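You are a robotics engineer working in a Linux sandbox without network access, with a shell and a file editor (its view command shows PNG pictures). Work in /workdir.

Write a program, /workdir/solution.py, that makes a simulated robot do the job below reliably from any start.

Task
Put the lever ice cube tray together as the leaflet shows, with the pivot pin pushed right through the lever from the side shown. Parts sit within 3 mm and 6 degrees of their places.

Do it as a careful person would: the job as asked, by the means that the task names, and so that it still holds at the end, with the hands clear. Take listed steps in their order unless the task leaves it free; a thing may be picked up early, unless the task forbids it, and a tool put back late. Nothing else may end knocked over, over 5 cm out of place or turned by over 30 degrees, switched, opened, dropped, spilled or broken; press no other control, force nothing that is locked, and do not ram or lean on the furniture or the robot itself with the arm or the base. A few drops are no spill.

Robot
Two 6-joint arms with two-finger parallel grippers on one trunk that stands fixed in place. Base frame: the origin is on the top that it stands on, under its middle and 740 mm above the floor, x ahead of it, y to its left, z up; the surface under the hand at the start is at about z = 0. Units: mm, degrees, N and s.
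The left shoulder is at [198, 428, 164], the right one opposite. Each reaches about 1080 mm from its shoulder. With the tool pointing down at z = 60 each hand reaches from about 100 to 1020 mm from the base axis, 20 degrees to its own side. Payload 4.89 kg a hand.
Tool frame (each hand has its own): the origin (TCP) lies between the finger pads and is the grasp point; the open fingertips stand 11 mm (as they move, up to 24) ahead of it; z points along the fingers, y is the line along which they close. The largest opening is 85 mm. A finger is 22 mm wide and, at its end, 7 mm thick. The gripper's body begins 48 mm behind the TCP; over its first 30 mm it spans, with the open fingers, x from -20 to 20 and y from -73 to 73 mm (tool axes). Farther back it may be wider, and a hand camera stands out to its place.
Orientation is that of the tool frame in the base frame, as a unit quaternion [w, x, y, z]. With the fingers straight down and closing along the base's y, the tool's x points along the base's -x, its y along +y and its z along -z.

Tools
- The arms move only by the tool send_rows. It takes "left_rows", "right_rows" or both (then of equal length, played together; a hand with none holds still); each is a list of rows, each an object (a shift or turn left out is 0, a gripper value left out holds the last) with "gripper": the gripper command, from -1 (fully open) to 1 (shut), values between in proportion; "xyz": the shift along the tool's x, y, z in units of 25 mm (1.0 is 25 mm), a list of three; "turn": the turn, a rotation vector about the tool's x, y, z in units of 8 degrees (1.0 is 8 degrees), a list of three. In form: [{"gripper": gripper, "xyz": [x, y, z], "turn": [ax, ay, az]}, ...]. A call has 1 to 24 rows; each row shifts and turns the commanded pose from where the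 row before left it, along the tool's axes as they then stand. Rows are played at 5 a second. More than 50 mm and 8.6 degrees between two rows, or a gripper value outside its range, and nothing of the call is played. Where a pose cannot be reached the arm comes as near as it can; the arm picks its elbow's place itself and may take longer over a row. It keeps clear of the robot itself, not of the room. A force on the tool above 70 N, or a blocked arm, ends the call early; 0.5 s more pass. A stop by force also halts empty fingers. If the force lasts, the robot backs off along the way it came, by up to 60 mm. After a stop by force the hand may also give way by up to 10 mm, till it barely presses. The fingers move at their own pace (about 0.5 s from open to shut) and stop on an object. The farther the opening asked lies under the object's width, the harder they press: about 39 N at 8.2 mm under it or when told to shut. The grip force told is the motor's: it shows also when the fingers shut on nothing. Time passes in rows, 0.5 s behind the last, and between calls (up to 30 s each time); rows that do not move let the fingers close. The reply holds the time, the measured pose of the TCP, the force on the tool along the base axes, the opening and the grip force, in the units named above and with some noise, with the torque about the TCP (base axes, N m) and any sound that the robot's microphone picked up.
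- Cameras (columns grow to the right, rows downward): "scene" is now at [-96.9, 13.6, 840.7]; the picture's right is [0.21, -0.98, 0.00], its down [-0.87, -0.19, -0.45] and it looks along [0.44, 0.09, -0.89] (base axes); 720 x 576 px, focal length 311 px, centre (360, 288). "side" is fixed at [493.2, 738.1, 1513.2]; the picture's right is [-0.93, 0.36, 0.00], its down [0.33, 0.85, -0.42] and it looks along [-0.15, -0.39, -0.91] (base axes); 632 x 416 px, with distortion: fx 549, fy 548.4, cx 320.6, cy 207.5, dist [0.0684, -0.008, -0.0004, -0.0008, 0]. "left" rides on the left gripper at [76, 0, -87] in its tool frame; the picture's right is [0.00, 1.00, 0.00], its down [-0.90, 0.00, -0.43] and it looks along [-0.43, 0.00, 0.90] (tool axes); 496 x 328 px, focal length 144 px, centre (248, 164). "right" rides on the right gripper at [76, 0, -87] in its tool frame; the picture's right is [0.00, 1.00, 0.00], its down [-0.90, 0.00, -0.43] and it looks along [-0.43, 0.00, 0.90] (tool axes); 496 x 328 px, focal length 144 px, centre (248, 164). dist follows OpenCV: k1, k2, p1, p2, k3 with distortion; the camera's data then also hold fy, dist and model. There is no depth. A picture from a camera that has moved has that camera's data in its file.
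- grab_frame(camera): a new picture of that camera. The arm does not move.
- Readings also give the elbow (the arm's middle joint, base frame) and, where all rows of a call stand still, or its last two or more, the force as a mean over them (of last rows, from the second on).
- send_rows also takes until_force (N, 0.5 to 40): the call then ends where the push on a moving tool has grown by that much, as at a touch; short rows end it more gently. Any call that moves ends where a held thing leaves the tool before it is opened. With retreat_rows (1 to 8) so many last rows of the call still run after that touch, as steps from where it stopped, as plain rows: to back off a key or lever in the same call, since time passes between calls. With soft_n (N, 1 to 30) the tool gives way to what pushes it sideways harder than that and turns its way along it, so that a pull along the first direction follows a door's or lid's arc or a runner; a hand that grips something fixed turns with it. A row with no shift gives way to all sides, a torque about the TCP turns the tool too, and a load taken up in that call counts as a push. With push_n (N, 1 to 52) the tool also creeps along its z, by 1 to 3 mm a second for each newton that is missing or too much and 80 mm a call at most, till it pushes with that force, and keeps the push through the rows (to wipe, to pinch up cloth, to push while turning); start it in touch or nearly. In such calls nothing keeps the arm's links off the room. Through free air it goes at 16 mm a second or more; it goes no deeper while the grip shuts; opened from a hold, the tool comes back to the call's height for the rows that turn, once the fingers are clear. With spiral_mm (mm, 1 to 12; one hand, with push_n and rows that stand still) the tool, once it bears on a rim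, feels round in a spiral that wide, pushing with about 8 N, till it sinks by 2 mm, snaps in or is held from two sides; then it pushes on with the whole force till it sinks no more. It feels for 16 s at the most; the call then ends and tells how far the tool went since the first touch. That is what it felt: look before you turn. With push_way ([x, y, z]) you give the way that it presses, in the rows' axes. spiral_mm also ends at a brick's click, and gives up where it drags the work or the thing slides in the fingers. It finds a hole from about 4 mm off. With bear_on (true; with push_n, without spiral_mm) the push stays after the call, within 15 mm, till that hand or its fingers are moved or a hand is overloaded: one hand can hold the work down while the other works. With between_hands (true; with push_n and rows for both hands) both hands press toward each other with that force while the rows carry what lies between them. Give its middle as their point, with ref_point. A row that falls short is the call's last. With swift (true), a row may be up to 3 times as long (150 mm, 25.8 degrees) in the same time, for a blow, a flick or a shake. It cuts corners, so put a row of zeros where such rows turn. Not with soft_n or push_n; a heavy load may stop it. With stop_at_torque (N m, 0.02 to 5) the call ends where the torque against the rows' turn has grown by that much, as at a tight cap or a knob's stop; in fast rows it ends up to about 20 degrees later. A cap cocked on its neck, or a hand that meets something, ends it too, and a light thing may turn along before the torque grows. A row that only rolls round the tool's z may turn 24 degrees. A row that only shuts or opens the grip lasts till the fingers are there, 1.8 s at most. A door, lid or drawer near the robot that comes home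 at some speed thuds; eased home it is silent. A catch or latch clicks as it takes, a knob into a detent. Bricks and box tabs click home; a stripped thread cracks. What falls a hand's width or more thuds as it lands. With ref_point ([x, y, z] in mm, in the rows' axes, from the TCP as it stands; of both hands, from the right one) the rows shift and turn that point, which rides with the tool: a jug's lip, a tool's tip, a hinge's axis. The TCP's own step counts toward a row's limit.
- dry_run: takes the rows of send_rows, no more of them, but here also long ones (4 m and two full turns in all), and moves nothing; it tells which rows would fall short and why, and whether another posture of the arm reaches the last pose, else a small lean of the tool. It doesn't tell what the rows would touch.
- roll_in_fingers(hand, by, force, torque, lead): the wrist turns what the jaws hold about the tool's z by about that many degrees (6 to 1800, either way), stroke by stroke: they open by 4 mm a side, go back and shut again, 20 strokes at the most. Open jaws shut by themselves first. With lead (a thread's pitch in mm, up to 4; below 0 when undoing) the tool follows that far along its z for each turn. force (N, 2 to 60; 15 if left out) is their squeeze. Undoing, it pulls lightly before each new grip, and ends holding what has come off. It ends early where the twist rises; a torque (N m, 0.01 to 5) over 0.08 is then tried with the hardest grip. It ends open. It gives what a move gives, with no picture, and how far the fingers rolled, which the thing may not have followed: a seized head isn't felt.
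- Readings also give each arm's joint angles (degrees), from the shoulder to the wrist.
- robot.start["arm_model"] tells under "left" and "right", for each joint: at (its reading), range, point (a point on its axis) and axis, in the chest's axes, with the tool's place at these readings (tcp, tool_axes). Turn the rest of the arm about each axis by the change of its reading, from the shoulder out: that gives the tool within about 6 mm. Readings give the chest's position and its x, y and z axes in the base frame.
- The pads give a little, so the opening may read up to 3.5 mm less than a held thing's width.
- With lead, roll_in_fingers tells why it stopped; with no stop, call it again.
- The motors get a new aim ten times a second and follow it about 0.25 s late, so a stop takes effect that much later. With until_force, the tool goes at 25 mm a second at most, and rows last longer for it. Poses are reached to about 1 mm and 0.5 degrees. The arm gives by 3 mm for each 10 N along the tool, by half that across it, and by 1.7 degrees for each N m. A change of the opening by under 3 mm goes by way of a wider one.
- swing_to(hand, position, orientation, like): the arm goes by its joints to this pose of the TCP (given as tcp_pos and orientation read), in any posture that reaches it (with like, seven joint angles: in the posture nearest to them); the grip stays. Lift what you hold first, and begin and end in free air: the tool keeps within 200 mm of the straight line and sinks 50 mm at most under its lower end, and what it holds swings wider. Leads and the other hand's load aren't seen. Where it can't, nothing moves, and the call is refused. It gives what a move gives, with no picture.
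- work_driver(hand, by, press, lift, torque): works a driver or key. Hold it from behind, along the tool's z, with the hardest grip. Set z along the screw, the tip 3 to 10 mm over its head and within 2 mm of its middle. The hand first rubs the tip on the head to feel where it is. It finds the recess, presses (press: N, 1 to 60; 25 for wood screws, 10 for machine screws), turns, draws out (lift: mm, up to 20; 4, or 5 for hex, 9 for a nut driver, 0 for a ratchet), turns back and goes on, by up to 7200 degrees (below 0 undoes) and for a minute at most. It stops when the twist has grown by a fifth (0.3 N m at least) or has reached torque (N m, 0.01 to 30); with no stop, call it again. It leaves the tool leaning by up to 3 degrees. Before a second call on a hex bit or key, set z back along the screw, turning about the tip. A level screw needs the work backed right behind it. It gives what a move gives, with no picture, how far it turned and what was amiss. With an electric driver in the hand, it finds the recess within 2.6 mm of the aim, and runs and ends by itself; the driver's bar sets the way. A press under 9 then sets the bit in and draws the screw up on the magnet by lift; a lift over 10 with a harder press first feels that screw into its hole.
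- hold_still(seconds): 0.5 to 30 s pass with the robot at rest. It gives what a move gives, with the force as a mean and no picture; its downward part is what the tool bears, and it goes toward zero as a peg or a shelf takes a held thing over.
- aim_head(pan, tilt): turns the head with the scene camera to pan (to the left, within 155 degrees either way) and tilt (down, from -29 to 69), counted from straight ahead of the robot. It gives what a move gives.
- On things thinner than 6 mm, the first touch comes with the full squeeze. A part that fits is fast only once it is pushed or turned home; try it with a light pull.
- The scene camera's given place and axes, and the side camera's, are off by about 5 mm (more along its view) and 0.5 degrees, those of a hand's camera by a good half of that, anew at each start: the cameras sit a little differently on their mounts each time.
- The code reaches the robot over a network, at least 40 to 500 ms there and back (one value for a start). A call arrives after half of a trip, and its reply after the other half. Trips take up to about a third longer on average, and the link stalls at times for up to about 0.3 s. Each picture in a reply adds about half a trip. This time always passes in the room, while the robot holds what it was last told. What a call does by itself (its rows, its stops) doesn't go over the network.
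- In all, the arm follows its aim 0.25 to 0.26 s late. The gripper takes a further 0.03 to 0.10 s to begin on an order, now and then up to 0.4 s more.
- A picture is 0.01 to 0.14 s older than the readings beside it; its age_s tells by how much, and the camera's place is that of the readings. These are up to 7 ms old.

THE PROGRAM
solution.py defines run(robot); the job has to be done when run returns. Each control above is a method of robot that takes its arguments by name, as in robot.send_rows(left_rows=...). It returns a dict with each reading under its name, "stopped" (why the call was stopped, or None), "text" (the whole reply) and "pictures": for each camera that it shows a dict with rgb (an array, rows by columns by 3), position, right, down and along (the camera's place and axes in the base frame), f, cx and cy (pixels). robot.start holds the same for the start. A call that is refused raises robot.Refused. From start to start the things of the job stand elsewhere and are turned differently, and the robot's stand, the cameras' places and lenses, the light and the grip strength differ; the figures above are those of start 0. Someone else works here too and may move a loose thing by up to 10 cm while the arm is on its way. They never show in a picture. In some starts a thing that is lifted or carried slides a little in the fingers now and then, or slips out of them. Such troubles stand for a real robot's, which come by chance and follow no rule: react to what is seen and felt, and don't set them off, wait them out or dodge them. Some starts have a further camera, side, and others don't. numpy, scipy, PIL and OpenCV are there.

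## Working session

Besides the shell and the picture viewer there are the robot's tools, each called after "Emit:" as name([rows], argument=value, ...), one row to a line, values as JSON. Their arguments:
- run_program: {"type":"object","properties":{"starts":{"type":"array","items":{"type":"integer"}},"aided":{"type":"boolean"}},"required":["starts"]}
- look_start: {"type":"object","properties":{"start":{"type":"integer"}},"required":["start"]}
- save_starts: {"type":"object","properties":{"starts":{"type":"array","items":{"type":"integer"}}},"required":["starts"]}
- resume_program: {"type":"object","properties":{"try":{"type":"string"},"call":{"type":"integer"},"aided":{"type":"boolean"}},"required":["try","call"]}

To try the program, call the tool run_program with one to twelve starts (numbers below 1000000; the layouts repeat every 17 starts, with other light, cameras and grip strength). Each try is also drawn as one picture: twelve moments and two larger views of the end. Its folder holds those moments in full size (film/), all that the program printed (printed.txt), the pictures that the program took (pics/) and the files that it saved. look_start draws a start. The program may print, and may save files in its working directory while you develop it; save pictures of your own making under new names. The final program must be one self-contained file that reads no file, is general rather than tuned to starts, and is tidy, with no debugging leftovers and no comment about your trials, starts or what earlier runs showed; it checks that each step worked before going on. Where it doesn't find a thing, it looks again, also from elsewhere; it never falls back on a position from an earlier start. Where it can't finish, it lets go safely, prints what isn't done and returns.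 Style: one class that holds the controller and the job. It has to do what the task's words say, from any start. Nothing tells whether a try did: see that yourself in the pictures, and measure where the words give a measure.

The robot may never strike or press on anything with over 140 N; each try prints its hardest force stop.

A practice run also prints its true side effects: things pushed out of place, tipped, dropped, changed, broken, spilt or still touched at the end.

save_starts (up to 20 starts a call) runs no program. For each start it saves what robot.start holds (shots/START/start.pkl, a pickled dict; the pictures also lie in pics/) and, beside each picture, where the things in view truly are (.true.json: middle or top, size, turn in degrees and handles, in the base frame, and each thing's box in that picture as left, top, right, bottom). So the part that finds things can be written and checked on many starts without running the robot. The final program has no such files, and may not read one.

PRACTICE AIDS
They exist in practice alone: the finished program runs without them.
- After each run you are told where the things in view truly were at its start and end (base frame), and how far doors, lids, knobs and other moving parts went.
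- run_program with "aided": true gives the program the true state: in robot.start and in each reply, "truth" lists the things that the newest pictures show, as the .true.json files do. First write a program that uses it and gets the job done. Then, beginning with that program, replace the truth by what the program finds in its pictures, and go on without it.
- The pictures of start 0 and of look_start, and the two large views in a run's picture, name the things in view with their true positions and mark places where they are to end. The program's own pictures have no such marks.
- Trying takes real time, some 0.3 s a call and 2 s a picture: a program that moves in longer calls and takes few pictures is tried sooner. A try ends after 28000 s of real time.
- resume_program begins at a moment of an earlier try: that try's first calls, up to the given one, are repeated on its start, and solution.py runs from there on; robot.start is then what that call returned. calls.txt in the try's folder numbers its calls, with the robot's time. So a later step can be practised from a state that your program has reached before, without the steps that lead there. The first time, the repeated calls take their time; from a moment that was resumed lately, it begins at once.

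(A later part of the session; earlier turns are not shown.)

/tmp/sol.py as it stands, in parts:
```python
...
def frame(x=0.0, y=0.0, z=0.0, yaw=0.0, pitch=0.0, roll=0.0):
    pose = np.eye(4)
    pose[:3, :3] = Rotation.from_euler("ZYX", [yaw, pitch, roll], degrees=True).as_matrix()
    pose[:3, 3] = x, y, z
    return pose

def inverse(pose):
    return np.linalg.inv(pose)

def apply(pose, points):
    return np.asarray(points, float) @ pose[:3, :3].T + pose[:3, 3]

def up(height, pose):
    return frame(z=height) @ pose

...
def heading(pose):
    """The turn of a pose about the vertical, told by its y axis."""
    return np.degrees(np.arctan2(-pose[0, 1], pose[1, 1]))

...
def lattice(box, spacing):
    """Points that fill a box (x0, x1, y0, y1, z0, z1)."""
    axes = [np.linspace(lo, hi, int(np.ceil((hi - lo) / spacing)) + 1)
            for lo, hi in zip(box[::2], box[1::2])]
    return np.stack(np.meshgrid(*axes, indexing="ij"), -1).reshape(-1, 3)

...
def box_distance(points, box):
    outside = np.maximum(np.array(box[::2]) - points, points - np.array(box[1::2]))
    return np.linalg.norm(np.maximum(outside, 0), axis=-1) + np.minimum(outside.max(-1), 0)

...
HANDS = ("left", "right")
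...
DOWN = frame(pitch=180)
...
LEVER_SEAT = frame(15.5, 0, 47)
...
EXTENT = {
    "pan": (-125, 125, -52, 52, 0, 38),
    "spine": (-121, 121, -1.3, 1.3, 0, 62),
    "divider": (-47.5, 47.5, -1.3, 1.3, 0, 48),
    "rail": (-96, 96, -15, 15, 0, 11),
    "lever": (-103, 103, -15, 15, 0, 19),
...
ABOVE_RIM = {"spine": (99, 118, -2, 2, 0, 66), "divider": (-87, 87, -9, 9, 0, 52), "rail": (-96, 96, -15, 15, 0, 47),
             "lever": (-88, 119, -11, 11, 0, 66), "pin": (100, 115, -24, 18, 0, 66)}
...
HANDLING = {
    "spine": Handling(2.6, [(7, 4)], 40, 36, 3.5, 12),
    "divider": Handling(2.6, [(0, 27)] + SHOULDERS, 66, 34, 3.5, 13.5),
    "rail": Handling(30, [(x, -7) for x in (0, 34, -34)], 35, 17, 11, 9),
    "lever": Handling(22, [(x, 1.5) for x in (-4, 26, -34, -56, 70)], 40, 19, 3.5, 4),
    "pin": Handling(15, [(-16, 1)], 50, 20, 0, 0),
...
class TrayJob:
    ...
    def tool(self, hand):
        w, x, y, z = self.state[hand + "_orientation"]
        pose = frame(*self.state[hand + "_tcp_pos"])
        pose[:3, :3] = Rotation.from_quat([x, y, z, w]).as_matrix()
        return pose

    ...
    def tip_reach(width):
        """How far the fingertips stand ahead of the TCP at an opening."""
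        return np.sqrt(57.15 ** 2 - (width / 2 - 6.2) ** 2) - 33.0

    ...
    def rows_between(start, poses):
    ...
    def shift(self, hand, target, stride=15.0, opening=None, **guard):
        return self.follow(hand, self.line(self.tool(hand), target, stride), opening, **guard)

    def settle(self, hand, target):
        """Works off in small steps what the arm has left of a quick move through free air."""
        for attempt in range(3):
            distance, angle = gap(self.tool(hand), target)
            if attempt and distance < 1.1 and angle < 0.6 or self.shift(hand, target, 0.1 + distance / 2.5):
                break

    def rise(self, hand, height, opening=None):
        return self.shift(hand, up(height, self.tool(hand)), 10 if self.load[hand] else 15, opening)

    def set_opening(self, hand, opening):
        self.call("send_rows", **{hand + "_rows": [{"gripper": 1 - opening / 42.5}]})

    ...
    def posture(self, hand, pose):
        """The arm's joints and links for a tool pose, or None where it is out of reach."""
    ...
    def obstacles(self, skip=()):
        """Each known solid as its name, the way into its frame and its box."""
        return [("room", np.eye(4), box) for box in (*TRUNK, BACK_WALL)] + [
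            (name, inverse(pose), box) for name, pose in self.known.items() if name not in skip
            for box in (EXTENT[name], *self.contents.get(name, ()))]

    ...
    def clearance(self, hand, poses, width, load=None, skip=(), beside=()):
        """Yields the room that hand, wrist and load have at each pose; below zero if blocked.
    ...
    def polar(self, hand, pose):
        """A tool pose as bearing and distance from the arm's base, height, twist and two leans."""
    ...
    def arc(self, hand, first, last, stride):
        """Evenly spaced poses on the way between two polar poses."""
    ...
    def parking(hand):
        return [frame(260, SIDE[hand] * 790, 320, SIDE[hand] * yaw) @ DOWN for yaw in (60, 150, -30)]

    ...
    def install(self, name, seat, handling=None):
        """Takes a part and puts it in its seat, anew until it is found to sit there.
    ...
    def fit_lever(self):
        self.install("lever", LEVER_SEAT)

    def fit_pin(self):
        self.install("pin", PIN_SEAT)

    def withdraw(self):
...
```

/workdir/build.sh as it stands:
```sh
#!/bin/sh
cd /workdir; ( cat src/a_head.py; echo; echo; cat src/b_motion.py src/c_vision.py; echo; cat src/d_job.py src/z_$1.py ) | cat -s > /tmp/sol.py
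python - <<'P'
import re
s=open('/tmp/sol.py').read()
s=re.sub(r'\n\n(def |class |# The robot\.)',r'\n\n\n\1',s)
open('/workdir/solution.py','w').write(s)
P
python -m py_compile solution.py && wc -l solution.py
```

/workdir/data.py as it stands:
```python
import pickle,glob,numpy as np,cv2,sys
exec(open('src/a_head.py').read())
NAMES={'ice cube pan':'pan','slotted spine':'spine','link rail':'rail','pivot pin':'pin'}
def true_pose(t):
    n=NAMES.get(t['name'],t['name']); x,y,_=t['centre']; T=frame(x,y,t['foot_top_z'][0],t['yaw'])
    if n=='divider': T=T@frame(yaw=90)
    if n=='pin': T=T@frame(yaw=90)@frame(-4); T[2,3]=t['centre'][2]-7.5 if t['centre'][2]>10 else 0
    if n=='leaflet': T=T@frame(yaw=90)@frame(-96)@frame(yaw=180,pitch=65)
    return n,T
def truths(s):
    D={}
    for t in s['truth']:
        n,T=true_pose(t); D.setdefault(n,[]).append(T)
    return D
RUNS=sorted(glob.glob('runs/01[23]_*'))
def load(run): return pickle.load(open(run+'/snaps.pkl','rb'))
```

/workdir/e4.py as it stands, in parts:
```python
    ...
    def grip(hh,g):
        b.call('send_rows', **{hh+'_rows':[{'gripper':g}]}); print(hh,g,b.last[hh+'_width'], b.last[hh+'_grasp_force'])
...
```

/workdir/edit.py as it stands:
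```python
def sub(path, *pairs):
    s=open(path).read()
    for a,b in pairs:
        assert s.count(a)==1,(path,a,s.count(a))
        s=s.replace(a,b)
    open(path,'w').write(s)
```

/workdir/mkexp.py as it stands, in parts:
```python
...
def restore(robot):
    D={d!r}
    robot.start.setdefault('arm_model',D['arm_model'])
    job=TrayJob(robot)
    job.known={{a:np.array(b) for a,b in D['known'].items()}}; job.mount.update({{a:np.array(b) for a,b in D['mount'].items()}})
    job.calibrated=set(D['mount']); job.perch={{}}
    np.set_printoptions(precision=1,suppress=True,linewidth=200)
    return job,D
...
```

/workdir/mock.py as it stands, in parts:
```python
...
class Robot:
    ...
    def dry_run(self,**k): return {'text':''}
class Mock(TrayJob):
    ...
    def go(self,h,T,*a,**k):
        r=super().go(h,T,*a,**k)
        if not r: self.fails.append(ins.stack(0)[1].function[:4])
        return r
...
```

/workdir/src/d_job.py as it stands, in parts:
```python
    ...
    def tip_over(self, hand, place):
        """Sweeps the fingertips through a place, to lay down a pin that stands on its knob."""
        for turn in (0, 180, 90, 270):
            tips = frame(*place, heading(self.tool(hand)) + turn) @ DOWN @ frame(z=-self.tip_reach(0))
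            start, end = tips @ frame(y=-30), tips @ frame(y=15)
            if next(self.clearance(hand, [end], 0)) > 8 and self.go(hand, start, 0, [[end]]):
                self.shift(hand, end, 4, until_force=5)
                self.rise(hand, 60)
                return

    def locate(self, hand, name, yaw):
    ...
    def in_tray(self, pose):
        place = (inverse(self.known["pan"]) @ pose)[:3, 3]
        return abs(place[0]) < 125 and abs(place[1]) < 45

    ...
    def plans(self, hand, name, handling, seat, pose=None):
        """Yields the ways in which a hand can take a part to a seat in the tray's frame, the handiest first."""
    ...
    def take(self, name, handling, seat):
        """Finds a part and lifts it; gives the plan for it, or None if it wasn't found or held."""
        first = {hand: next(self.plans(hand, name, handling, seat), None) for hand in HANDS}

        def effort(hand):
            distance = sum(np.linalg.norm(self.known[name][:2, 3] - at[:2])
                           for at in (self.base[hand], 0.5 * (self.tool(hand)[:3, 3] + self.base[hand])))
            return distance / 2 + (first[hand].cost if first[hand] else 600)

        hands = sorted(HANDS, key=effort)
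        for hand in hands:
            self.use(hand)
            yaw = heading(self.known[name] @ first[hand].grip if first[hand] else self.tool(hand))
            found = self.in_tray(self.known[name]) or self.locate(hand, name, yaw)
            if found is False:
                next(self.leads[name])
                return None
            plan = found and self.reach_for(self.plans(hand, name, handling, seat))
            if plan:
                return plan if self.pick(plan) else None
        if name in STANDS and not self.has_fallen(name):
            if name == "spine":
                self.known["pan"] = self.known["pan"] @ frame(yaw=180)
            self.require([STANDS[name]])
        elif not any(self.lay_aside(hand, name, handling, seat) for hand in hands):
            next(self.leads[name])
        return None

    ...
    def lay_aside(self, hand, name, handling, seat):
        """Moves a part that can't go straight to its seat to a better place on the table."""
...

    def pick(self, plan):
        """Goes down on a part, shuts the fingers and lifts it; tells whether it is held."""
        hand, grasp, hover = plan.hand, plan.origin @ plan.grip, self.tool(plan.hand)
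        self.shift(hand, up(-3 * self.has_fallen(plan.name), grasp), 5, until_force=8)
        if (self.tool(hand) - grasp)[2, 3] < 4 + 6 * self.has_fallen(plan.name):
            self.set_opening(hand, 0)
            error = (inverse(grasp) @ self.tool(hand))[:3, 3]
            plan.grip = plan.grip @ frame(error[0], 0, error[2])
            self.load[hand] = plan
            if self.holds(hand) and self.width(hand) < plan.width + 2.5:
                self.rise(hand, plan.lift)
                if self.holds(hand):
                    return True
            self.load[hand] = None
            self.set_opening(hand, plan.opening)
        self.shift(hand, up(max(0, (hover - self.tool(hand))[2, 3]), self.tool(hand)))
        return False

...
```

```bash
cd /workdir && python3 - <<'EOF'
from edit import sub
sub('src/d_job.py',
('''        elif not any(self.lay_aside(hand, name, handling, seat) for hand in hands):
            next(self.leads[name])
''','''        elif not any(self.lay_aside(hand, name, handling, seat) or self.rake_out(hand, name) for hand in hands):
            next(self.leads[name])
'''),
('''    def pick(self, plan):''','''    def rakes(self, hand, name):
        """Yields level strokes of the shut fingertips that push a part away from the nearest foot of the robot."""
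        points = apply(self.known[name], lattice(EXTENT[name], 6))
        middle = points[:, :2].mean(0)
        away = min((middle - foot[:2] for foot in (*self.base.values(), np.zeros(2))), key=np.linalg.norm)
        outward = frame(*middle, 0, np.degrees(np.arctan2(away[1], away[0])))
        local, solids = apply(inverse(outward), points), self.obstacles((name,))
        for length, aside, lean, turn in product((70, 40), (0, 35, -35, 65, -65), (25, 40), (0, 180, 90, 270)):
            met, way = local[np.abs(local[:, 1] - aside) < 12], length * outward[:3, 0]
            if not len(met) or any(box_distance(apply(to_box, points + way), box).min() < 0 for _, to_box, box in solids):
                continue
            slack = 14 + met[:, 2].max() * np.tan(np.radians(lean))
            tips = frame(met[:, 0].min() - slack, aside, 1 + 11 * np.sin(np.radians(lean)), 0, lean) @ frame(yaw=turn)
            start = outward @ tips @ DOWN @ frame(z=-self.tip_reach(0))
            end = frame(*way + 6 * outward[:3, 0]) @ start
            if min(self.clearance(hand, [start, end], 0, skip=(name,))) > 3:
                yield start, end, way

    def rake_out(self, hand, name):
        """Draws a part that no hand can take, as it lies too near the robot, out into the open."""
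        if self.in_tray(self.known[name]):
            return False
        for start, end, way in islice(self.rakes(hand, name), 30):
            if self.sweep(hand, start, end):
                self.known[name] = frame(*0.7 * way) @ self.known[name]
                return True
        return False

    def sweep(self, hand, start, end):
        """Lowers the shut fingers to a pose and moves them gently to another; False if there is no way there."""
        if not self.go(hand, up(40, start), 0, [[start], [end]]):
            return False
        self.settle(hand, up(40, start))
        self.shift(hand, start, 4, until_force=5)
        self.shift(hand, end, 4, until_force=8)
        self.rise(hand, 45)
        return True

    def pick(self, plan):'''),
('''            if next(self.clearance(hand, [end], 0)) > 8 and self.go(hand, start, 0, [[end]]):
                self.shift(hand, end, 4, until_force=5)
                self.rise(hand, 60)
                return
''','''            if next(self.clearance(hand, [end], 0)) > 8 and self.sweep(hand, start, end):
                return
'''))
EOF
cat > t_moved.py <<'EOF'
import sys
from mock import *
seen=set()
for run in sorted(glob.glob('runs/02[23]_*')):
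    n=int(run.split('start')[1])%17
    if n in seen or str(n) not in sys.argv[1:]: continue
    seen.add(n); r=Robot(); r.start=pickle.load(open(f'shots/{n}/start.pkl','rb'))
    S=pickle.load(open(run+'/snaps.pkl','rb'))
    x=[x for x in S if 'lever' in x['known'] and 'rail' not in x['known']]
    if not x: seen.discard(n); continue
    j=Mock(r); j.known=dict(x[0]['known']); j.perch={}; j.tray_height=66
    j.contents={'pan':{ABOVE_RIM[k] for k in('spine','divider','rail')}}
    for h in HANDS:
        T=j.parking(h)[0]; q=Rotation.from_matrix(T[:3,:3]).as_quat(); j.state[h+'_tcp_pos']=T[:3,3]; j.state[h+'_orientation']=[q[3],*q[:3]]
    L0=j.known['lever']; out=[]
    for a in range(0,360,30):
        P=frame(90*np.cos(np.radians(a)),90*np.sin(np.radians(a)))@L0; j.known['lever']=P
        pts=apply(P,lattice(EXTENT['lever'],8)); rb=np.linalg.norm(pts[:,:2]-j.base['right'][:2],axis=1).min()
        if rb<80 or any(box_distance(apply(tb,pts),b).min()<3 for _,tb,b in j.obstacles(('lever',))): out.append('.'); continue
        ps={h:next(j.plans(h,'lever',HANDLING['lever'],LEVER_SEAT),None) for h in HANDS}
        txt=''.join(f"{h[0]}{np.degrees(np.arcsin(p.grip[2,0])):.0f}" for h,p in ps.items() if p)
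        if not txt or all(abs(p.grip[2,0])>.45 for p in ps.values() if p):
            txt+='['+','.join(str(len(list(j.rakes(h,'lever')))) for h in HANDS)+f' {P[0,3]:.0f},{P[1,3]:.0f} r{rb:.0f}]'
        out.append(txt)
    print(n,L0[:2,3],' '.join(out),flush=True)
EOF
(python3 t_moved.py 0 1 2 3 4 5 6 7 8 > /tmp/m1.txt 2>&1 & python3 t_moved.py 9 10 11 12 13 14 15 16 > /tmp/m2.txt 2>&1; wait); cat /tmp/m1.txt /tmp/m2.txt
```

```text
3 [ 191.7 -497.5] . r30[0,0 270,-453 r197] r40[0,36 237,-420 r158] r40[0,28 192,-408 r112] . . . . r20 r10 r10 .
0 [ 145.8 -195.5] . . . l-0r-0 . l-0r-0 l-0r-10 l-0r-20 l-0r-30 l-10r-40 l-10r30 .
1 [ 141.9 -188.5] . . . l-0r-0 . [0,0 64,-144 r203] l-0r10 l-0 l-0 l-10 l-10r20 .
2 [  82.  -220.5] l-0r10 l-0r-0 l-0r-0 . l-20r-0 r10 r20 l-0r20 l-10r30 . . l-10r10
4 [ 305.9 -341.5] . . . . . l-0r20 l-30r30[6,32 216,-341 r152] r30[0,80 228,-386 r156] r20 l40r10 l10r-0 .
5 [ 191.7 -306.5] . . . . . l-0 l-0 . . . r10 .
6 [  91.4 -246. ] . . l-0r-0 l-0r-0 l-10r10 r20 l-0r-30 l-0 [0,0 46,-324 r81] . . .
7 [ 114.4 -241. ] l-0r10 l-0r-0 l-0r-0 l-0r-0 l-10r-0 l-0r10 l-0r20 l-0r20 . . . .
8 [ 224.1 -290.5] . . . . . l-0r10 l30r20 . . . . .
9 [ 170.3 -237. ] l-0r-0 l-0r-0 l-0r-0 l-0r-0 l-0r-0 l-0r10 l-0r10 . . . l-20r20 l-10r10
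12 [  -4.9 -255.5] l-0r-30 l-0r-20 l-0r-10 l10r-0 r-0 r-0 r-10 l-0r-10 . . . l-10r-30
13 [ 162.8 -260. ] . l-0r-0 l-0r-0 l-0r-0 l-0r20 l-0 l-0 l-0 l40[0,0 118,-338 r82] r30[0,22 163,-350 r86] r20 l20r10
14 [  63.5 -205.5] l-0r10 . . l10r-0 l30r-0 l20 r20 l-0r-40 l-0 l10r20 l20r30 .
16 [ 229.1 -356. ] . . l-10r10 l-10r10 l-10r20 l-0r30 l-30r30[8,6 139,-356 r80] . r30[0,22 184,-434 r99] r20 r10 l-30r10
15 [  59.1 -148.5] . l-0r-0 . . . . [40,0 -31,-148 r256] [44,0 -19,-193 r213] [0,24 14,-226 r167] l-0r20 l-0r10 l-0r10
10 [ 122.8 -163. ] . . l-0r-0 l-0r-0 r-10 . [0,0 33,-163 r154] l-0r10 . . l-0r10 .
11 [ 260.6 -391. ] . . . . . l-30r40[0,0 183,-346 r123] l-30r40[0,12 171,-391 r99] [0,22 183,-436 r99] r20 r10 r-0 .
```

```bash
cd /workdir && cat > t_moved2.py <<'EOF'
import sys
from mock import *
class M2(Mock):
    def rake_out(self,h,n):
        r=super().rake_out(h,n); self.notes.append(f'rake{h[0]}{int(r)}'); return r
    def lay_aside(self,h,n,*a):
        r=super().lay_aside(h,n,*a); self.notes.append(f'aside{h[0]}{int(r)}')
        if len(self.notes)>9: raise RuntimeError('stuck')
        return r
    def search(self,n,v,near=None): return self.known[n],.9
    def align(self,n,g,v,*a,**k): return g[0],.9
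def setup(n):
    for run in sorted(glob.glob('runs/02[23]_*')):
        if int(run.split('start')[1])%17!=n: continue
        S=pickle.load(open(run+'/snaps.pkl','rb'))
        x=[x for x in S if 'lever' in x['known'] and 'rail' not in x['known']]
        if x: return x[0]['known']
def job(n,K):
    r=Robot(); r.start=pickle.load(open(f'shots/{n}/start.pkl','rb'))
    j=M2(r); j.known=dict(K); j.perch={}; j.tray_height=66; j.W={}; j.notes=[]; j.fails=[]; j.calibrated=set(HANDS)
    j.contents={'pan':{ABOVE_RIM[k] for k in('spine','divider','rail')}}
    for h in HANDS:
        T=j.parking(h)[0]; q=Rotation.from_matrix(T[:3,:3]).as_quat(); j.state[h+'_tcp_pos']=T[:3,3]; j.state[h+'_orientation']=[q[3],*q[:3]]
    return j
if __name__=='__main__':
  for case in sys.argv[1:]:
    n,a=map(int,case.split(':')); K=setup(n); j=job(n,K)
    P=frame(90*np.cos(np.radians(a)),90*np.sin(np.radians(a)))@K['lever']; j.known['lever']=P; t=time.time()
    try: j.install('lever',LEVER_SEAT); res='OK'
    except RuntimeError as e: res=str(e)
    print(case,P[:2,3],round(heading(P)),res,f'cpu {time.time()-t:.0f}',' '.join(j.notes),dict(Counter(j.fails)) if 0 else '',flush=True)
EOF
(python3 t_moved2.py 1:150 6:240 10:180 11:210 > /tmp/m1.txt 2>&1 & python3 t_moved2.py 15:180 15:210 15:240 13:240 > /tmp/m2.txt 2>&1; wait); cat /tmp/m1.txt /tmp/m2.txt
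```

```text
1:150 [  63.9 -143.5] 134 OK cpu 64 rlev@-4 asider1 rlev@-4 
6:240 [  46.4 -323.9] 17 OK cpu 44 rlev40@70 asider1 rlev30@26 
10:180 [  32.8 -163. ] 86 OK cpu 65 rlev@26 asider1 rlev@-4 
11:210 [ 182.7 -436. ] 105 OK cpu 20 asider0 raker1 rlev20@-34 
15:180 [ -30.9 -148.5] 37 OK cpu 65 rlev40@-56 asider1 rlev20@26 
15:210 [ -18.9 -193.5] 37 OK cpu 57 rlev20@26 asider1 rlev20@26 
15:240 [  14.1 -226.4] 37 OK cpu 81 rlev20@26 asider1 rlev20@26 
13:240 [ 117.8 -337.9] 160 OK cpu 20 rlev40@-56 asider1 rlev20@-4 
```

```bash
cd /workdir && cat > exp_rake.py <<'EOF'

def run(robot):
    job,D=restore(robot)
    job.contents={'pan':set(ABOVE_RIM[n] for n in ('spine','divider','rail'))}; job.tray_height=66
    def lever():
        return [(t['centre'],t['yaw'],t['tilt']) for t in job.state.get('truth') or [] if t['name']=='lever']
    def spy(name):
        inner=getattr(job,name)
        def outer(*a,**k):
            r=inner(*a,**k)
            extra=[(x[:3,3],x[:3,2]*10) for x in a[1:3]] if name=='sweep' else ''
            print(f"{job.state['t']:.0f}",name,a[0] if isinstance(a[0],str) else a[0].name,r,extra,lever(),flush=True); return r
        setattr(job,name,outer)
    for n in ('sweep','rake_out','lay_aside','pick','lower_in','seated'): spy(n)
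    job.fit_lever(); job.fit_pin(); job.withdraw()
EOF
python3 mkexp.py 023_start62 34 exp_rake.py
```

```text
1381 solution.py
['304 467.8 s send_rows\n'] 467.8 take/locate/inspect
```

Emit:
resume_program(try="023_start62", call=304, aided=true)

```text
start 62: the program crashed; ended at 2022 s after 1558 calls; force stops 0; side effects: none; picture: runs/024_start62/film.png
truly, at the start (base frame, mm): ice cube pan middle [196.0, -126.0, 19.0], turned -72.0 degrees; slotted spine middle [486.0, -425.0, 36.0], turned -94.0 degrees; divider middle [452.0, 298.0, 29.0], turned -119.0 degrees; divider middle [432.0, 261.0, 29.0], turned -119.0 degrees; divider middle [412.0, 224.0, 29.0], turned -119.0 degrees; divider middle [391.0, 188.0, 29.0], turned -119.0 degrees; divider middle [371.0, 151.0, 29.0], turned -119.0 degrees; divider middle [351.0, 114.0, 29.0], turned -119.0 degrees; link rail middle [384.0, -355.0, 18.0], turned -101.0 degrees; lever middle [260.0, -394.0, 10.0], turned -74.0 degrees; pivot pin middle [457.0, -126.0, 7.0], turned -89.0 degrees; leaflet middle [670.0, -233.0, 133.0], turned -103.0 degrees; divider stand middle [402.0, 206.0, 9.0], turned -119.0 degrees; spine stand middle [486.0, -425.0, 8.0], turned -94.0 degrees; rail rest middle [384.0, -355.0, 6.0], turned -101.0 degrees
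truly, at the end (base frame, mm): ice cube pan middle [195.0, -126.0, 19.0], turned -73.0 degrees; slotted spine middle [195.0, -126.0, 35.0], turned 107.0 degrees; divider middle [169.0, -45.0, 28.0], turned 107.0 degrees; divider middle [179.0, -77.0, 28.0], turned 107.0 degrees; divider middle [190.0, -110.0, 28.0], turned 107.0 degrees; divider middle [200.0, -142.0, 28.0], turned 107.0 degrees; divider middle [210.0, -175.0, 28.0], turned -73.0 degrees; divider middle [220.0, -207.0, 28.0], turned -73.0 degrees; link rail middle [195.0, -125.0, 42.0], turned -72.0 degrees; lever middle [182.0, -423.0, 10.0], turned -84.0 degrees; pivot pin middle [457.0, -126.0, 7.0], turned -89.0 degrees; rail rest middle [384.0, -355.0, 6.0], turned -101.0 degrees; leaflet middle [670.0, -233.0, 133.0], turned -103.0 degrees
, -84.0, 0)]
1947 sweep right False [(array([ 147.3, -387.1,   26.3]), array([-6.4,  0.2, -7.7])), (array([ 193.3, -388.2,   26.3]), array([-6.4,  0.2, -7.7]))] [([182.0, -423.0, 10.0], -84.0, 0)]
1947 sweep right False [(array([ 147.3, -387.1,   26.3]), array([-6.4,  0.2, -7.7])), (array([ 193.3, -388.2,   26.3]), array([-6.4,  0.2, -7.7]))] [([182.0, -423.0, 10.0], -84.0, 0)]
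1947 sweep right False [(array([ 154.3, -457.3,   26.3]), array([-6.4,  0.2, -7.7])), (array([ 200.2, -458.4,   26.3]), array([-6.4,  0.2, -7.7]))] [([182.0, -423.0, 10.0], -84.0, 0)]
1947 sweep right False [(array([ 154.3, -457.3,   26.3]), array([-6.4,  0.2, -7.7])), (array([ 200.2, -458.4,   26.3]), array([-6.4,  0.2, -7.7]))] [([182.0, -423.0, 10.0], -84.0, 0)]
1947 sweep right False [(array([ 154.3, -457.3,   26.3]), array([-6.4,  0.2, -7.7])), (array([ 200.2, -458.4,   26.3]), array([-6.4,  0.2, -7.7]))] [([182.0, -423.0, 10.0], -84.0, 0)]
1947 sweep right False [(array([ 154.3, -457.3,   26.3]), array([-6.4,  0.2, -7.7])), (array([ 200.2, -458.4,   26.3]), array([-6.4,  0.2, -7.7]))] [([182.0, -423.0, 10.0], -84.0, 0)]
1947 sweep right False [(array([ 144.4, -357.1,   26.3]), array([-6.4,  0.2, -7.7])), (array([ 190.4, -358.1,   26.3]), array([-6.4,  0.2, -7.7]))] [([182.0, -423.0, 10.0], -84.0, 0)]
1947 sweep right False [(array([ 144.4, -357.1,   26.3]), array([-6.4,  0.2, -7.7])), (array([ 190.4, -358.1,   26.3]), array([-6.4,  0.2, -7.7]))] [([182.0, -423.0, 10.0], -84.0, 0)]
1947 sweep right False [(array([ 144.4, -357.1,   26.3]), array([-6.4,  0.2, -7.7])), (array([ 190.4, -358.1,   26.3]), array([-6.4,  0.2, -7.7]))] [([182.0, -423.0, 10.0], -84.0, 0)]
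1947 rake_out right False  [([182.0, -423.0, 10.0], -84.0, 0)]
1997 lay_aside left False  [([182.0, -423.0, 10.0], -84.0, 0)]
1997 rake_out left False  [([182.0, -423.0, 10.0], -84.0, 0)]
Traceback (most recent call last):
  File "solution.py", line 1403, in run
    job.fit_lever(); job.fit_pin(); job.withdraw()
    ~~~~~~~~~~~~~^^
  File "solution.py", line 1353, in fit_lever
    self.install("lever", LEVER_SEAT)
    ~~~~~~~~~~~~^^^^^^^^^^^^^^^^^^^^^
  File "solution.py", line 1322, in install
    raise RuntimeError(f"the {name} doesn't go into its place")
RuntimeError: the lever doesn't go into its place
```

```bash
cd /workdir && ls runs | tail -3 && head -c 2500 runs/024_start62/printed.txt | cut -c1-200; grep -n "def rakes" -A42 src/d_job.py | head -60; awk 'NR>304 && NR<400' runs/024_start62/calls.txt | awk '{print $4}' | uniq -c | head -20
```

```text
023_start69
023_start70
024_start62
488 lay_aside right False  [([182.0, -423.0, 10.0], -84.0, 0)]
488 sweep right False [(array([ 151.6, -422.4,   26.3]), array([-6.4,  0.2, -7.7])), (array([ 227.6, -424.3,   26.3]), array([-6.4,  0.2, -7.7]))] [([182.0, -423.0, 10.0], -84.0, 0)]
488 sweep right False [(array([ 151.6, -422.4,   26.3]), array([-6.4,  0.2, -7.7])), (array([ 227.6, -424.3,   26.3]), array([-6.4,  0.2, -7.7]))] [([182.0, -423.0, 10.0], -84.0, 0)]
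488 sweep right False [(array([ 151.6, -422.4,   26.3]), array([-6.4,  0.2, -7.7])), (array([ 227.6, -424.3,   26.3]), array([-6.4,  0.2, -7.7]))] [([182.0, -423.0, 10.0], -84.0, 0)]
488 sweep right False [(array([ 148.3, -387.3,   26.3]), array([-6.4,  0.2, -7.7])), (array([ 224.3, -389.2,   26.3]), array([-6.4,  0.2, -7.7]))] [([182.0, -423.0, 10.0], -84.0, 0)]
488 sweep right False [(array([ 148.3, -387.3,   26.3]), array([-6.4,  0.2, -7.7])), (array([ 224.3, -389.2,   26.3]), array([-6.4,  0.2, -7.7]))] [([182.0, -423.0, 10.0], -84.0, 0)]
488 sweep right False [(array([ 148.3, -387.3,   26.3]), array([-6.4,  0.2, -7.7])), (array([ 224.3, -389.2,   26.3]), array([-6.4,  0.2, -7.7]))] [([182.0, -423.0, 10.0], -84.0, 0)]
488 sweep right False [(array([ 154.9, -457.5,   26.3]), array([-6.4,  0.2, -7.7])), (array([ 230.9, -459.3,   26.3]), array([-6.4,  0.2, -7.7]))] [([182.0, -423.0, 10.0], -84.0, 0)]
488 sweep right False [(array([ 154.9, -457.5,   26.3]), array([-6.4,  0.2, -7.7])), (array([ 230.9, -459.3,   26.3]), array([-6.4,  0.2, -7.7]))] [([182.0, -423.0, 10.0], -84.0, 0)]
488 sweep right False [(array([ 154.9, -457.5,   26.3]), array([-6.4,  0.2, -7.7])), (array([ 230.9, -459.3,   26.3]), array([-6.4,  0.2, -7.7]))] [([182.0, -423.0, 10.0], -84.0, 0)]
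488 sweep right False [(array([ 154.9, -457.5,   26.3]), array([-6.4,  0.2, -7.7])), (array([ 230.9, -459.3,   26.3]), array([-6.4,  0.2, -7.7]))] [([182.0, -423.0, 10.0], -84.0, 0)]
488 sweep right False [(array([ 145.6, -357.2,   26.3]), array([-6.4,  0.2, -7.7])), (array([ 221.5, -359.1,   26.3]), array([-6.4,  0.2, -7.7]))] [([182.0, -423.0, 10.0], -84.0, 0)]
488 sweep right False [(array([ 145.6, -357.2,   26.3]), array([-6.4,  0.2, -7.7])), (array([ 221.5, -359.1,   26.3]), array([-6.4,  0.2, -7.7]))] [([182.0, -423.0, 10.0], -84.0, 0)]
488 sweep right False [(array([ 145.6, -357.2,   26.3]), array([-6.4,  0.2, -7.7])), (array([ 221.5, -359.1,   26.3]), array([-6.4,  0.2, -7.7]))] [([182.0, -423.0, 10.0], -84.0, 0)]
488 sweep right False [(array([ 157.7, -487.5,   26.3]), a
347:    def rakes(self, hand, name):
348-        """Yields level strokes of the shut fingertips that push a part away from the nearest foot of the robot."""
349-        points = apply(self.known[name], lattice(EXTENT[name], 6))
350-        middle = points[:, :2].mean(0)
351-        away = min((middle - foot[:2] for foot in (*self.base.values(), np.zeros(2))), key=np.linalg.norm)
352-        outward = frame(*middle, 0, np.degrees(np.arctan2(away[1], away[0])))
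353-        local, solids = apply(inverse(outward), points), self.obstacles((name,))
354-        for length, aside, lean, turn in product((70, 40), (0, 35, -35, 65, -65), (25, 40), (0, 180, 90, 270)):
355-            met, way = local[np.abs(local[:, 1] - aside) < 12], length * outward[:3, 0]
356-            if not len(met) or any(box_distance(apply(to_box, points + way), box).min() < 0 for _, to_box, box in solids):
357-                continue
358-            slack = 14 + met[:, 2].max() * np.tan(np.radians(lean))
359-            tips = frame(met[:, 0].min() - slack, aside, 1 + 11 * np.sin(np.radians(lean)), 0, lean) @ frame(yaw=turn)
360-            start = outward @ tips @ DOWN @ frame(z=-self.tip_reach(0))
361-            end = frame(*way + 6 * outward[:3, 0]) @ start
362-            if min(self.clearance(hand, [start, end], 0, skip=(name,))) > 3:
363-                yield start, end, way
364-
365-    def rake_out(self, hand, name):
366-        """Draws a part that no hand can take, as it lies too near the robot, out into the open."""
367-        if self.in_tray(self.known[name]):
368-            return False
369-        for start, end, way in islice(self.rakes(hand, name), 30):
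370-            if self.sweep(hand, start, end):
371-                self.known[name] = frame(*0.7 * way) @ self.known[name]
372-                return True
373-        return False
374-
375-    def sweep(self, hand, start, end):
376-        """Lowers the shut fingers to a pose and moves them gently to another; False if there is no way there."""
377-        if not self.go(hand, up(40, start), 0, [[start], [end]]):
378-            return False
379-        self.settle(hand, up(40, start))
380-        self.shift(hand, start, 4, until_force=5)
381-        self.shift(hand, end, 4, until_force=8)
382-        self.rise(hand, 45)
383-        return True
384-
385-    def pick(self, plan):
386-        """Goes down on a part, shuts the fingers and lifts it; tells whether it is held."""
387-        hand, grasp, hover = plan.hand, plan.origin @ plan.grip, self.tool(plan.hand)
388-        self.shift(hand, up(-3 * self.has_fallen(plan.name), grasp), 5, until_force=8)
389-        if (self.tool(hand) - grasp)[2, 3] < 4 + 6 * self.has_fallen(plan.name):
      1 dry_run
      1 send_rows
      1 grab_frame
      1 dry_run
      1 send_rows
      1 grab_frame
     17 dry_run
      1 send_rows
      1 dry_run
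      1 send_rows
      1 grab_frame
     57 dry_run
      1 send_rows
      1 dry_run
      1 send_rows
      1 grab_frame
      1 dry_run
      1 send_rows
      1 grab_frame
      1 dry_run
```

```bash
cd /workdir && cat > exp_dry.py <<'EOF'

def run(robot):
    import re
    job,D=restore(robot); hand='right'
    job.contents={'pan':set(ABOVE_RIM[n] for n in ('spine','divider','rail'))}; job.tray_height=66
    job.known.pop('lever')
    job.set_opening(hand,0)
    base=job.base[hand]; shown=0
    for lean,swing,turn in product((0,25,40,55),(0,40,-40,75,-75),(0,180,90,270)):
        if lean==0 and swing: continue
        def pose(r,z=0):
            return frame(base[0]+r,base[1],z+1+11*np.sin(np.radians(lean)),swing,lean)@frame(yaw=turn)@DOWN@frame(z=-job.tip_reach(0))
        R=np.arange(240,79,-10.)
        rooms=list(job.clearance(hand,[pose(r) for r in R],0,skip=tuple(job.known)))
        mine=next((r for r,c in zip(R,rooms) if c<3),0)
        far=pose(240,60)
        if job.posture(hand,far) is None: continue
        path=job.arc(hand,job.polar(hand,job.tool(hand)),job.polar(hand,far),40)
        path=[path[len(path)*(i+1)//min(6,len(path))-1] for i in range(min(6,len(path)))]
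        try: text=robot.dry_run(right_rows=job.rows_between(job.tool(hand),path+[pose(r) for r in R]))['text']
        except robot.Refused as e: text=str(e)
        if shown<3 and 'fall short' in text: print(text[:900]); shown+=1
        m=re.search(r'rows? (\d+)',text)
        first=None if not m or 'fall short' not in text else int(m[1])-len(path)-1
        a=job.posture(hand,pose(max(mine+10,80)))
        print(lean,swing,turn,'mine',mine,'robot',None if first is None else (R[first] if first>=0 else f'path{first}'),'|',text[:230].replace('\n',' ') if first is not None else '')
EOF
python3 mkexp.py 023_start62 34 exp_dry.py
```

```text
1381 solution.py
['304 467.8 s send_rows\n'] 467.8 take/locate/inspect
```

Emit:
resume_program(try="023_start62", call=304)

```text
start 62: the program ran to its end; ended at 479 s after 65 calls; force stops 0; side effects: none; picture: runs/025_start62/film.png
truly, at the start (base frame, mm): ice cube pan middle [196.0, -126.0, 19.0], turned -72.0 degrees; slotted spine middle [486.0, -425.0, 36.0], turned -94.0 degrees; divider middle [452.0, 298.0, 29.0], turned -119.0 degrees; divider middle [432.0, 261.0, 29.0], turned -119.0 degrees; divider middle [412.0, 224.0, 29.0], turned -119.0 degrees; divider middle [391.0, 188.0, 29.0], turned -119.0 degrees; divider middle [371.0, 151.0, 29.0], turned -119.0 degrees; divider middle [351.0, 114.0, 29.0], turned -119.0 degrees; link rail middle [384.0, -355.0, 18.0], turned -101.0 degrees; lever middle [260.0, -394.0, 10.0], turned -74.0 degrees; pivot pin middle [457.0, -126.0, 7.0], turned -89.0 degrees; leaflet middle [670.0, -233.0, 133.0], turned -103.0 degrees; divider stand middle [402.0, 206.0, 9.0], turned -119.0 degrees; spine stand middle [486.0, -425.0, 8.0],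 turned -94.0 degrees; rail rest middle [384.0, -355.0, 6.0], turned -101.0 degrees
truly, at the end (base frame, mm): ice cube pan middle [195.0, -126.0, 19.0], turned -73.0 degrees; slotted spine middle [195.0, -126.0, 35.0], turned 107.0 degrees; divider middle [169.0, -45.0, 28.0], turned 107.0 degrees; divider middle [179.0, -77.0, 28.0], turned 107.0 degrees; divider middle [190.0, -110.0, 28.0], turned 107.0 degrees; divider middle [200.0, -142.0, 28.0], turned 107.0 degrees; divider middle [210.0, -175.0, 28.0], turned -73.0 degrees; divider middle [220.0, -207.0, 28.0], turned -73.0 degrees; link rail middle [195.0, -125.0, 42.0], turned -72.0 degrees; lever middle [182.0, -423.0, 10.0], turned -84.0 degrees; pivot pin middle [457.0, -126.0, 7.0], turned -89.0 degrees; rail rest middle [384.0, -355.0, 6.0], turned -101.0 degrees; spine stand middle [486.0, -425.0, 8.0], turned -94.0 degrees; leaflet middle [670.0, -233.0, 133.0], turned -103.0 degrees
 12, 13, 14, 15, 22, 23 (row 1: the arm would meet the robot's body; short by 7.0 mm and 33.0 degrees; no clear posture reaches the last pose from here)
55 -40 90 mine 240.0 robot path-6 | right hand would fall short: row 1, 2, 3, 4, 5, 6, 7, 8, 9, 10, 11, 12, 13, 14, 15, 16, 17, 18, 19, 20, 21, 22, 23 (row 1: the arm would meet the robot's body; short by 8.0 mm and 21.0 degrees; no clear posture reaches the last po
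55 -40 270 mine 240.0 robot 90.0 | right hand would fall short: row 22, 23 (row 22: the arm would meet the robot's body; short by 11.0 mm and 0.0 degrees; no clear posture reaches the last pose from here)
55 75 0 mine 90.0 robot 110.0 | right hand would fall short: row 20, 21, 22, 23 (row 20: the arm would meet the robot's body; short by 5.0 mm and 0.0 degrees; no clear posture reaches the last pose from here)
55 75 180 mine 240.0 robot 110.0 | right hand would fall short: row 20, 21, 22, 23 (row 20: the arm would meet the robot's body; short by 5.0 mm and 0.0 degrees; no clear posture reaches the last pose from here)
55 75 90 mine 240.0 robot path-6 | right hand would fall short: row 1, 2, 3, 4, 5, 6, 7, 8, 9, 10, 11, 12, 13, 14, 15, 16, 17, 18, 19, 20, 21, 22, 23 (row 1: the arm would meet the robot's body; short by 7.0 mm and 35.0 degrees; no clear posture reaches the last po
55 75 270 mine 240.0 robot 100.0 | right hand would fall short: row 21, 22, 23 (row 21: the arm would meet the robot's body; short by 5.0 mm and 0.0 degrees; no clear posture reaches the last pose from here)
55 -75 0 mine 130.0 robot 140.0 | right hand would fall short: row 17, 18, 19, 20, 21, 22, 23 (row 17: the arm would meet the robot's body; short by 11.0 mm and 0.0 degrees; no clear posture reaches the last pose from here)
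55 -75 180 mine 240.0 robot path-6 | right hand would fall short: row 1, 2, 3, 4, 5, 6, 7, 8, 9, 10, 11, 12, 13, 14, 15, 16, 17, 18, 19, 20, 21, 22, 23 (row 1: the arm would meet the robot's body; short by 6.0 mm and 26.0 degrees; no clear posture reaches the last po
55 -75 90 mine 240.0 robot path-6 | right hand would fall short: row 1, 2, 3, 4, 5, 6, 7, 8, 9, 10, 11, 12, 13, 14, 15, 16, 17, 18, 19, 20, 21, 22, 23 (row 1: the arm would meet the robot's body; short by 6.0 mm and 15.0 degrees; no clear posture reaches the last po
55 -75 270 mine 240.0 robot 130.0 | right hand would fall short: row 18, 19, 20, 21, 22, 23 (row 18: the arm would meet the robot's body; short by 9.0 mm and 0.0 degrees; no clear posture reaches the last pose from here)
```

```bash
cd /workdir && grep " mine " runs/025_start62/printed.txt | sed -E 's/right hand would fall short: row [0-9, ]+//' | cut -c1-190 | grep -v "path-6" | sed -E 's/the arm would meet the robot.s body/BODY/; s/no clear posture reaches the last pose from here/NP/' | cut -c1-150
```

```text
0 0 0 mine 240.0 robot path-5 | (row 2: BODY; short by 7.0 mm and 15.0 degrees; no clear posture reaches the last pose 
0 0 180 mine 240.0 robot 240.0 | (row 7: BODY; short by 14.0 mm and 0.0 degrees; NP)
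0 0 270 mine 240.0 robot 240.0 | (row 4: BODY; short by 14.0 mm and 0.0 degrees; NP)
25 0 0 mine 120.0 robot 120.0 | (row 19: BODY; short by 5.0 mm and 0.0 degrees; NP)
25 0 180 mine 120.0 robot 110.0 | (row 20: BODY; short by 11.0 mm and 0.0 degrees; NP)
25 0 270 mine 120.0 robot 110.0 | (row 20: BODY; short by 10.0 mm and 0.0 degrees; NP)
25 40 180 mine 150.0 robot 140.0 | (row 17: BODY; short by 5.0 mm and 0.0 degrees; NP)
25 40 270 mine 150.0 robot 140.0 | (row 17: BODY; short by 6.0 mm and 0.0 degrees; NP)
25 -40 0 mine 150.0 robot 160.0 | (row 15: BODY; short by 13.0 mm and 0.0 degrees; NP)
25 -40 270 mine 130.0 robot 140.0 | (row 17: BODY; short by 7.0 mm and 0.0 degrees; NP)
25 75 180 mine 210.0 robot 200.0 | (row 11: BODY; short by 8.0 mm and 0.0 degrees; NP)
25 75 270 mine 210.0 robot 200.0 | (row 11: BODY; short by 7.0 mm and 0.0 degrees; NP)
25 -75 0 mine 190.0 robot 200.0 | (row 9: BODY; short by 6.0 mm and 0.0 degrees; NP)
25 -75 270 mine 170.0 robot 180.0 | (row 13: BODY; short by 8.0 mm and 0.0 degrees; NP)
40 0 0 mine 80.0 robot 90.0 | (row 22: BODY; short by 9.0 mm and 0.0 degrees; NP)
40 0 180 mine 0 robot 90.0 | (row 22: BODY; short by 8.0 mm and 0.0 degrees; NP)
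40 0 270 mine 0 robot 90.0 | (row 22: BODY; short by 11.0 mm and 0.0 degrees; NP)
40 40 0 mine 90.0 robot 90.0 | (row 22: BODY; short by 10.0 mm and 0.0 degrees; NP)
40 40 180 mine 90.0 robot 90.0 | (row 22: BODY; short by 11.0 mm and 0.0 degrees; NP)
40 40 270 mine 90.0 robot 100.0 | (row 21: BODY; short by 4.0 mm and 0.0 degrees; NP)
40 -40 0 mine 110.0 robot 120.0 | (row 19: BODY; short by 11.0 mm and 0.0 degrees; NP)
40 -40 270 mine 0 robot 100.0 | (row 21: BODY; short by 9.0 mm and 0.0 degrees; NP)
40 75 180 mine 160.0 robot 150.0 | (row 16: BODY; short by 10.0 mm and 0.0 degrees; NP)
40 75 270 mine 160.0 robot 150.0 | (row 16: BODY; short by 12.0 mm and 0.0 degrees; NP)
40 -75 0 mine 170.0 robot 180.0 | (row 13: BODY; short by 7.0 mm and 0.0 degrees; NP)
40 -75 270 mine 120.0 robot 160.0 | (row 15: BODY; short by 12.0 mm and 0.0 degrees; NP)
55 0 0 mine 0 robot 80.0 | (row 23: BODY; short by 12.0 mm and 0.0 degrees; NP)
55 0 180 mine 240.0 robot 80.0 | (row 23: BODY; short by 10.0 mm and 0.0 degrees; NP)
55 0 270 mine 240.0 robot 90.0 | (row 22: BODY; short by 5.0 mm and 0.0 degrees; NP)
55 40 0 mine 0 robot 90.0 | (row 22: BODY; short by 4.0 mm and 0.0 degrees; NP)
55 40 180 mine 240.0 robot 90.0 | (row 22: BODY; short by 4.0 mm and 0.0 degrees; NP)
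55 40 270 mine 240.0 robot 90.0 | (row 22: BODY; short by 7.0 mm and 0.0 degrees; NP)
55 -40 0 mine 0 robot 90.0 | (row 22: BODY; short by 9.0 mm and 0.0 degrees; NP)
55 -40 270 mine 240.0 robot 90.0 | (row 22: BODY; short by 11.0 mm and 0.0 degrees; NP)
55 75 0 mine 90.0 robot 110.0 | (row 20: BODY; short by 5.0 mm and 0.0 degrees; NP)
55 75 180 mine 240.0 robot 110.0 | (row 20: BODY; short by 5.0 mm and 0.0 degrees; NP)
55 75 270 mine 240.0 robot 100.0 | (row 21: BODY; short by 5.0 mm and 0.0 degrees; NP)
55 -75 0 mine 130.0 robot 140.0 | (row 17: BODY; short by 11.0 mm and 0.0 degrees; NP)
55 -75 270 mine 240.0 robot 130.0 | (row 18: BODY; short by 9.0 mm and 0.0 degrees; NP)
```

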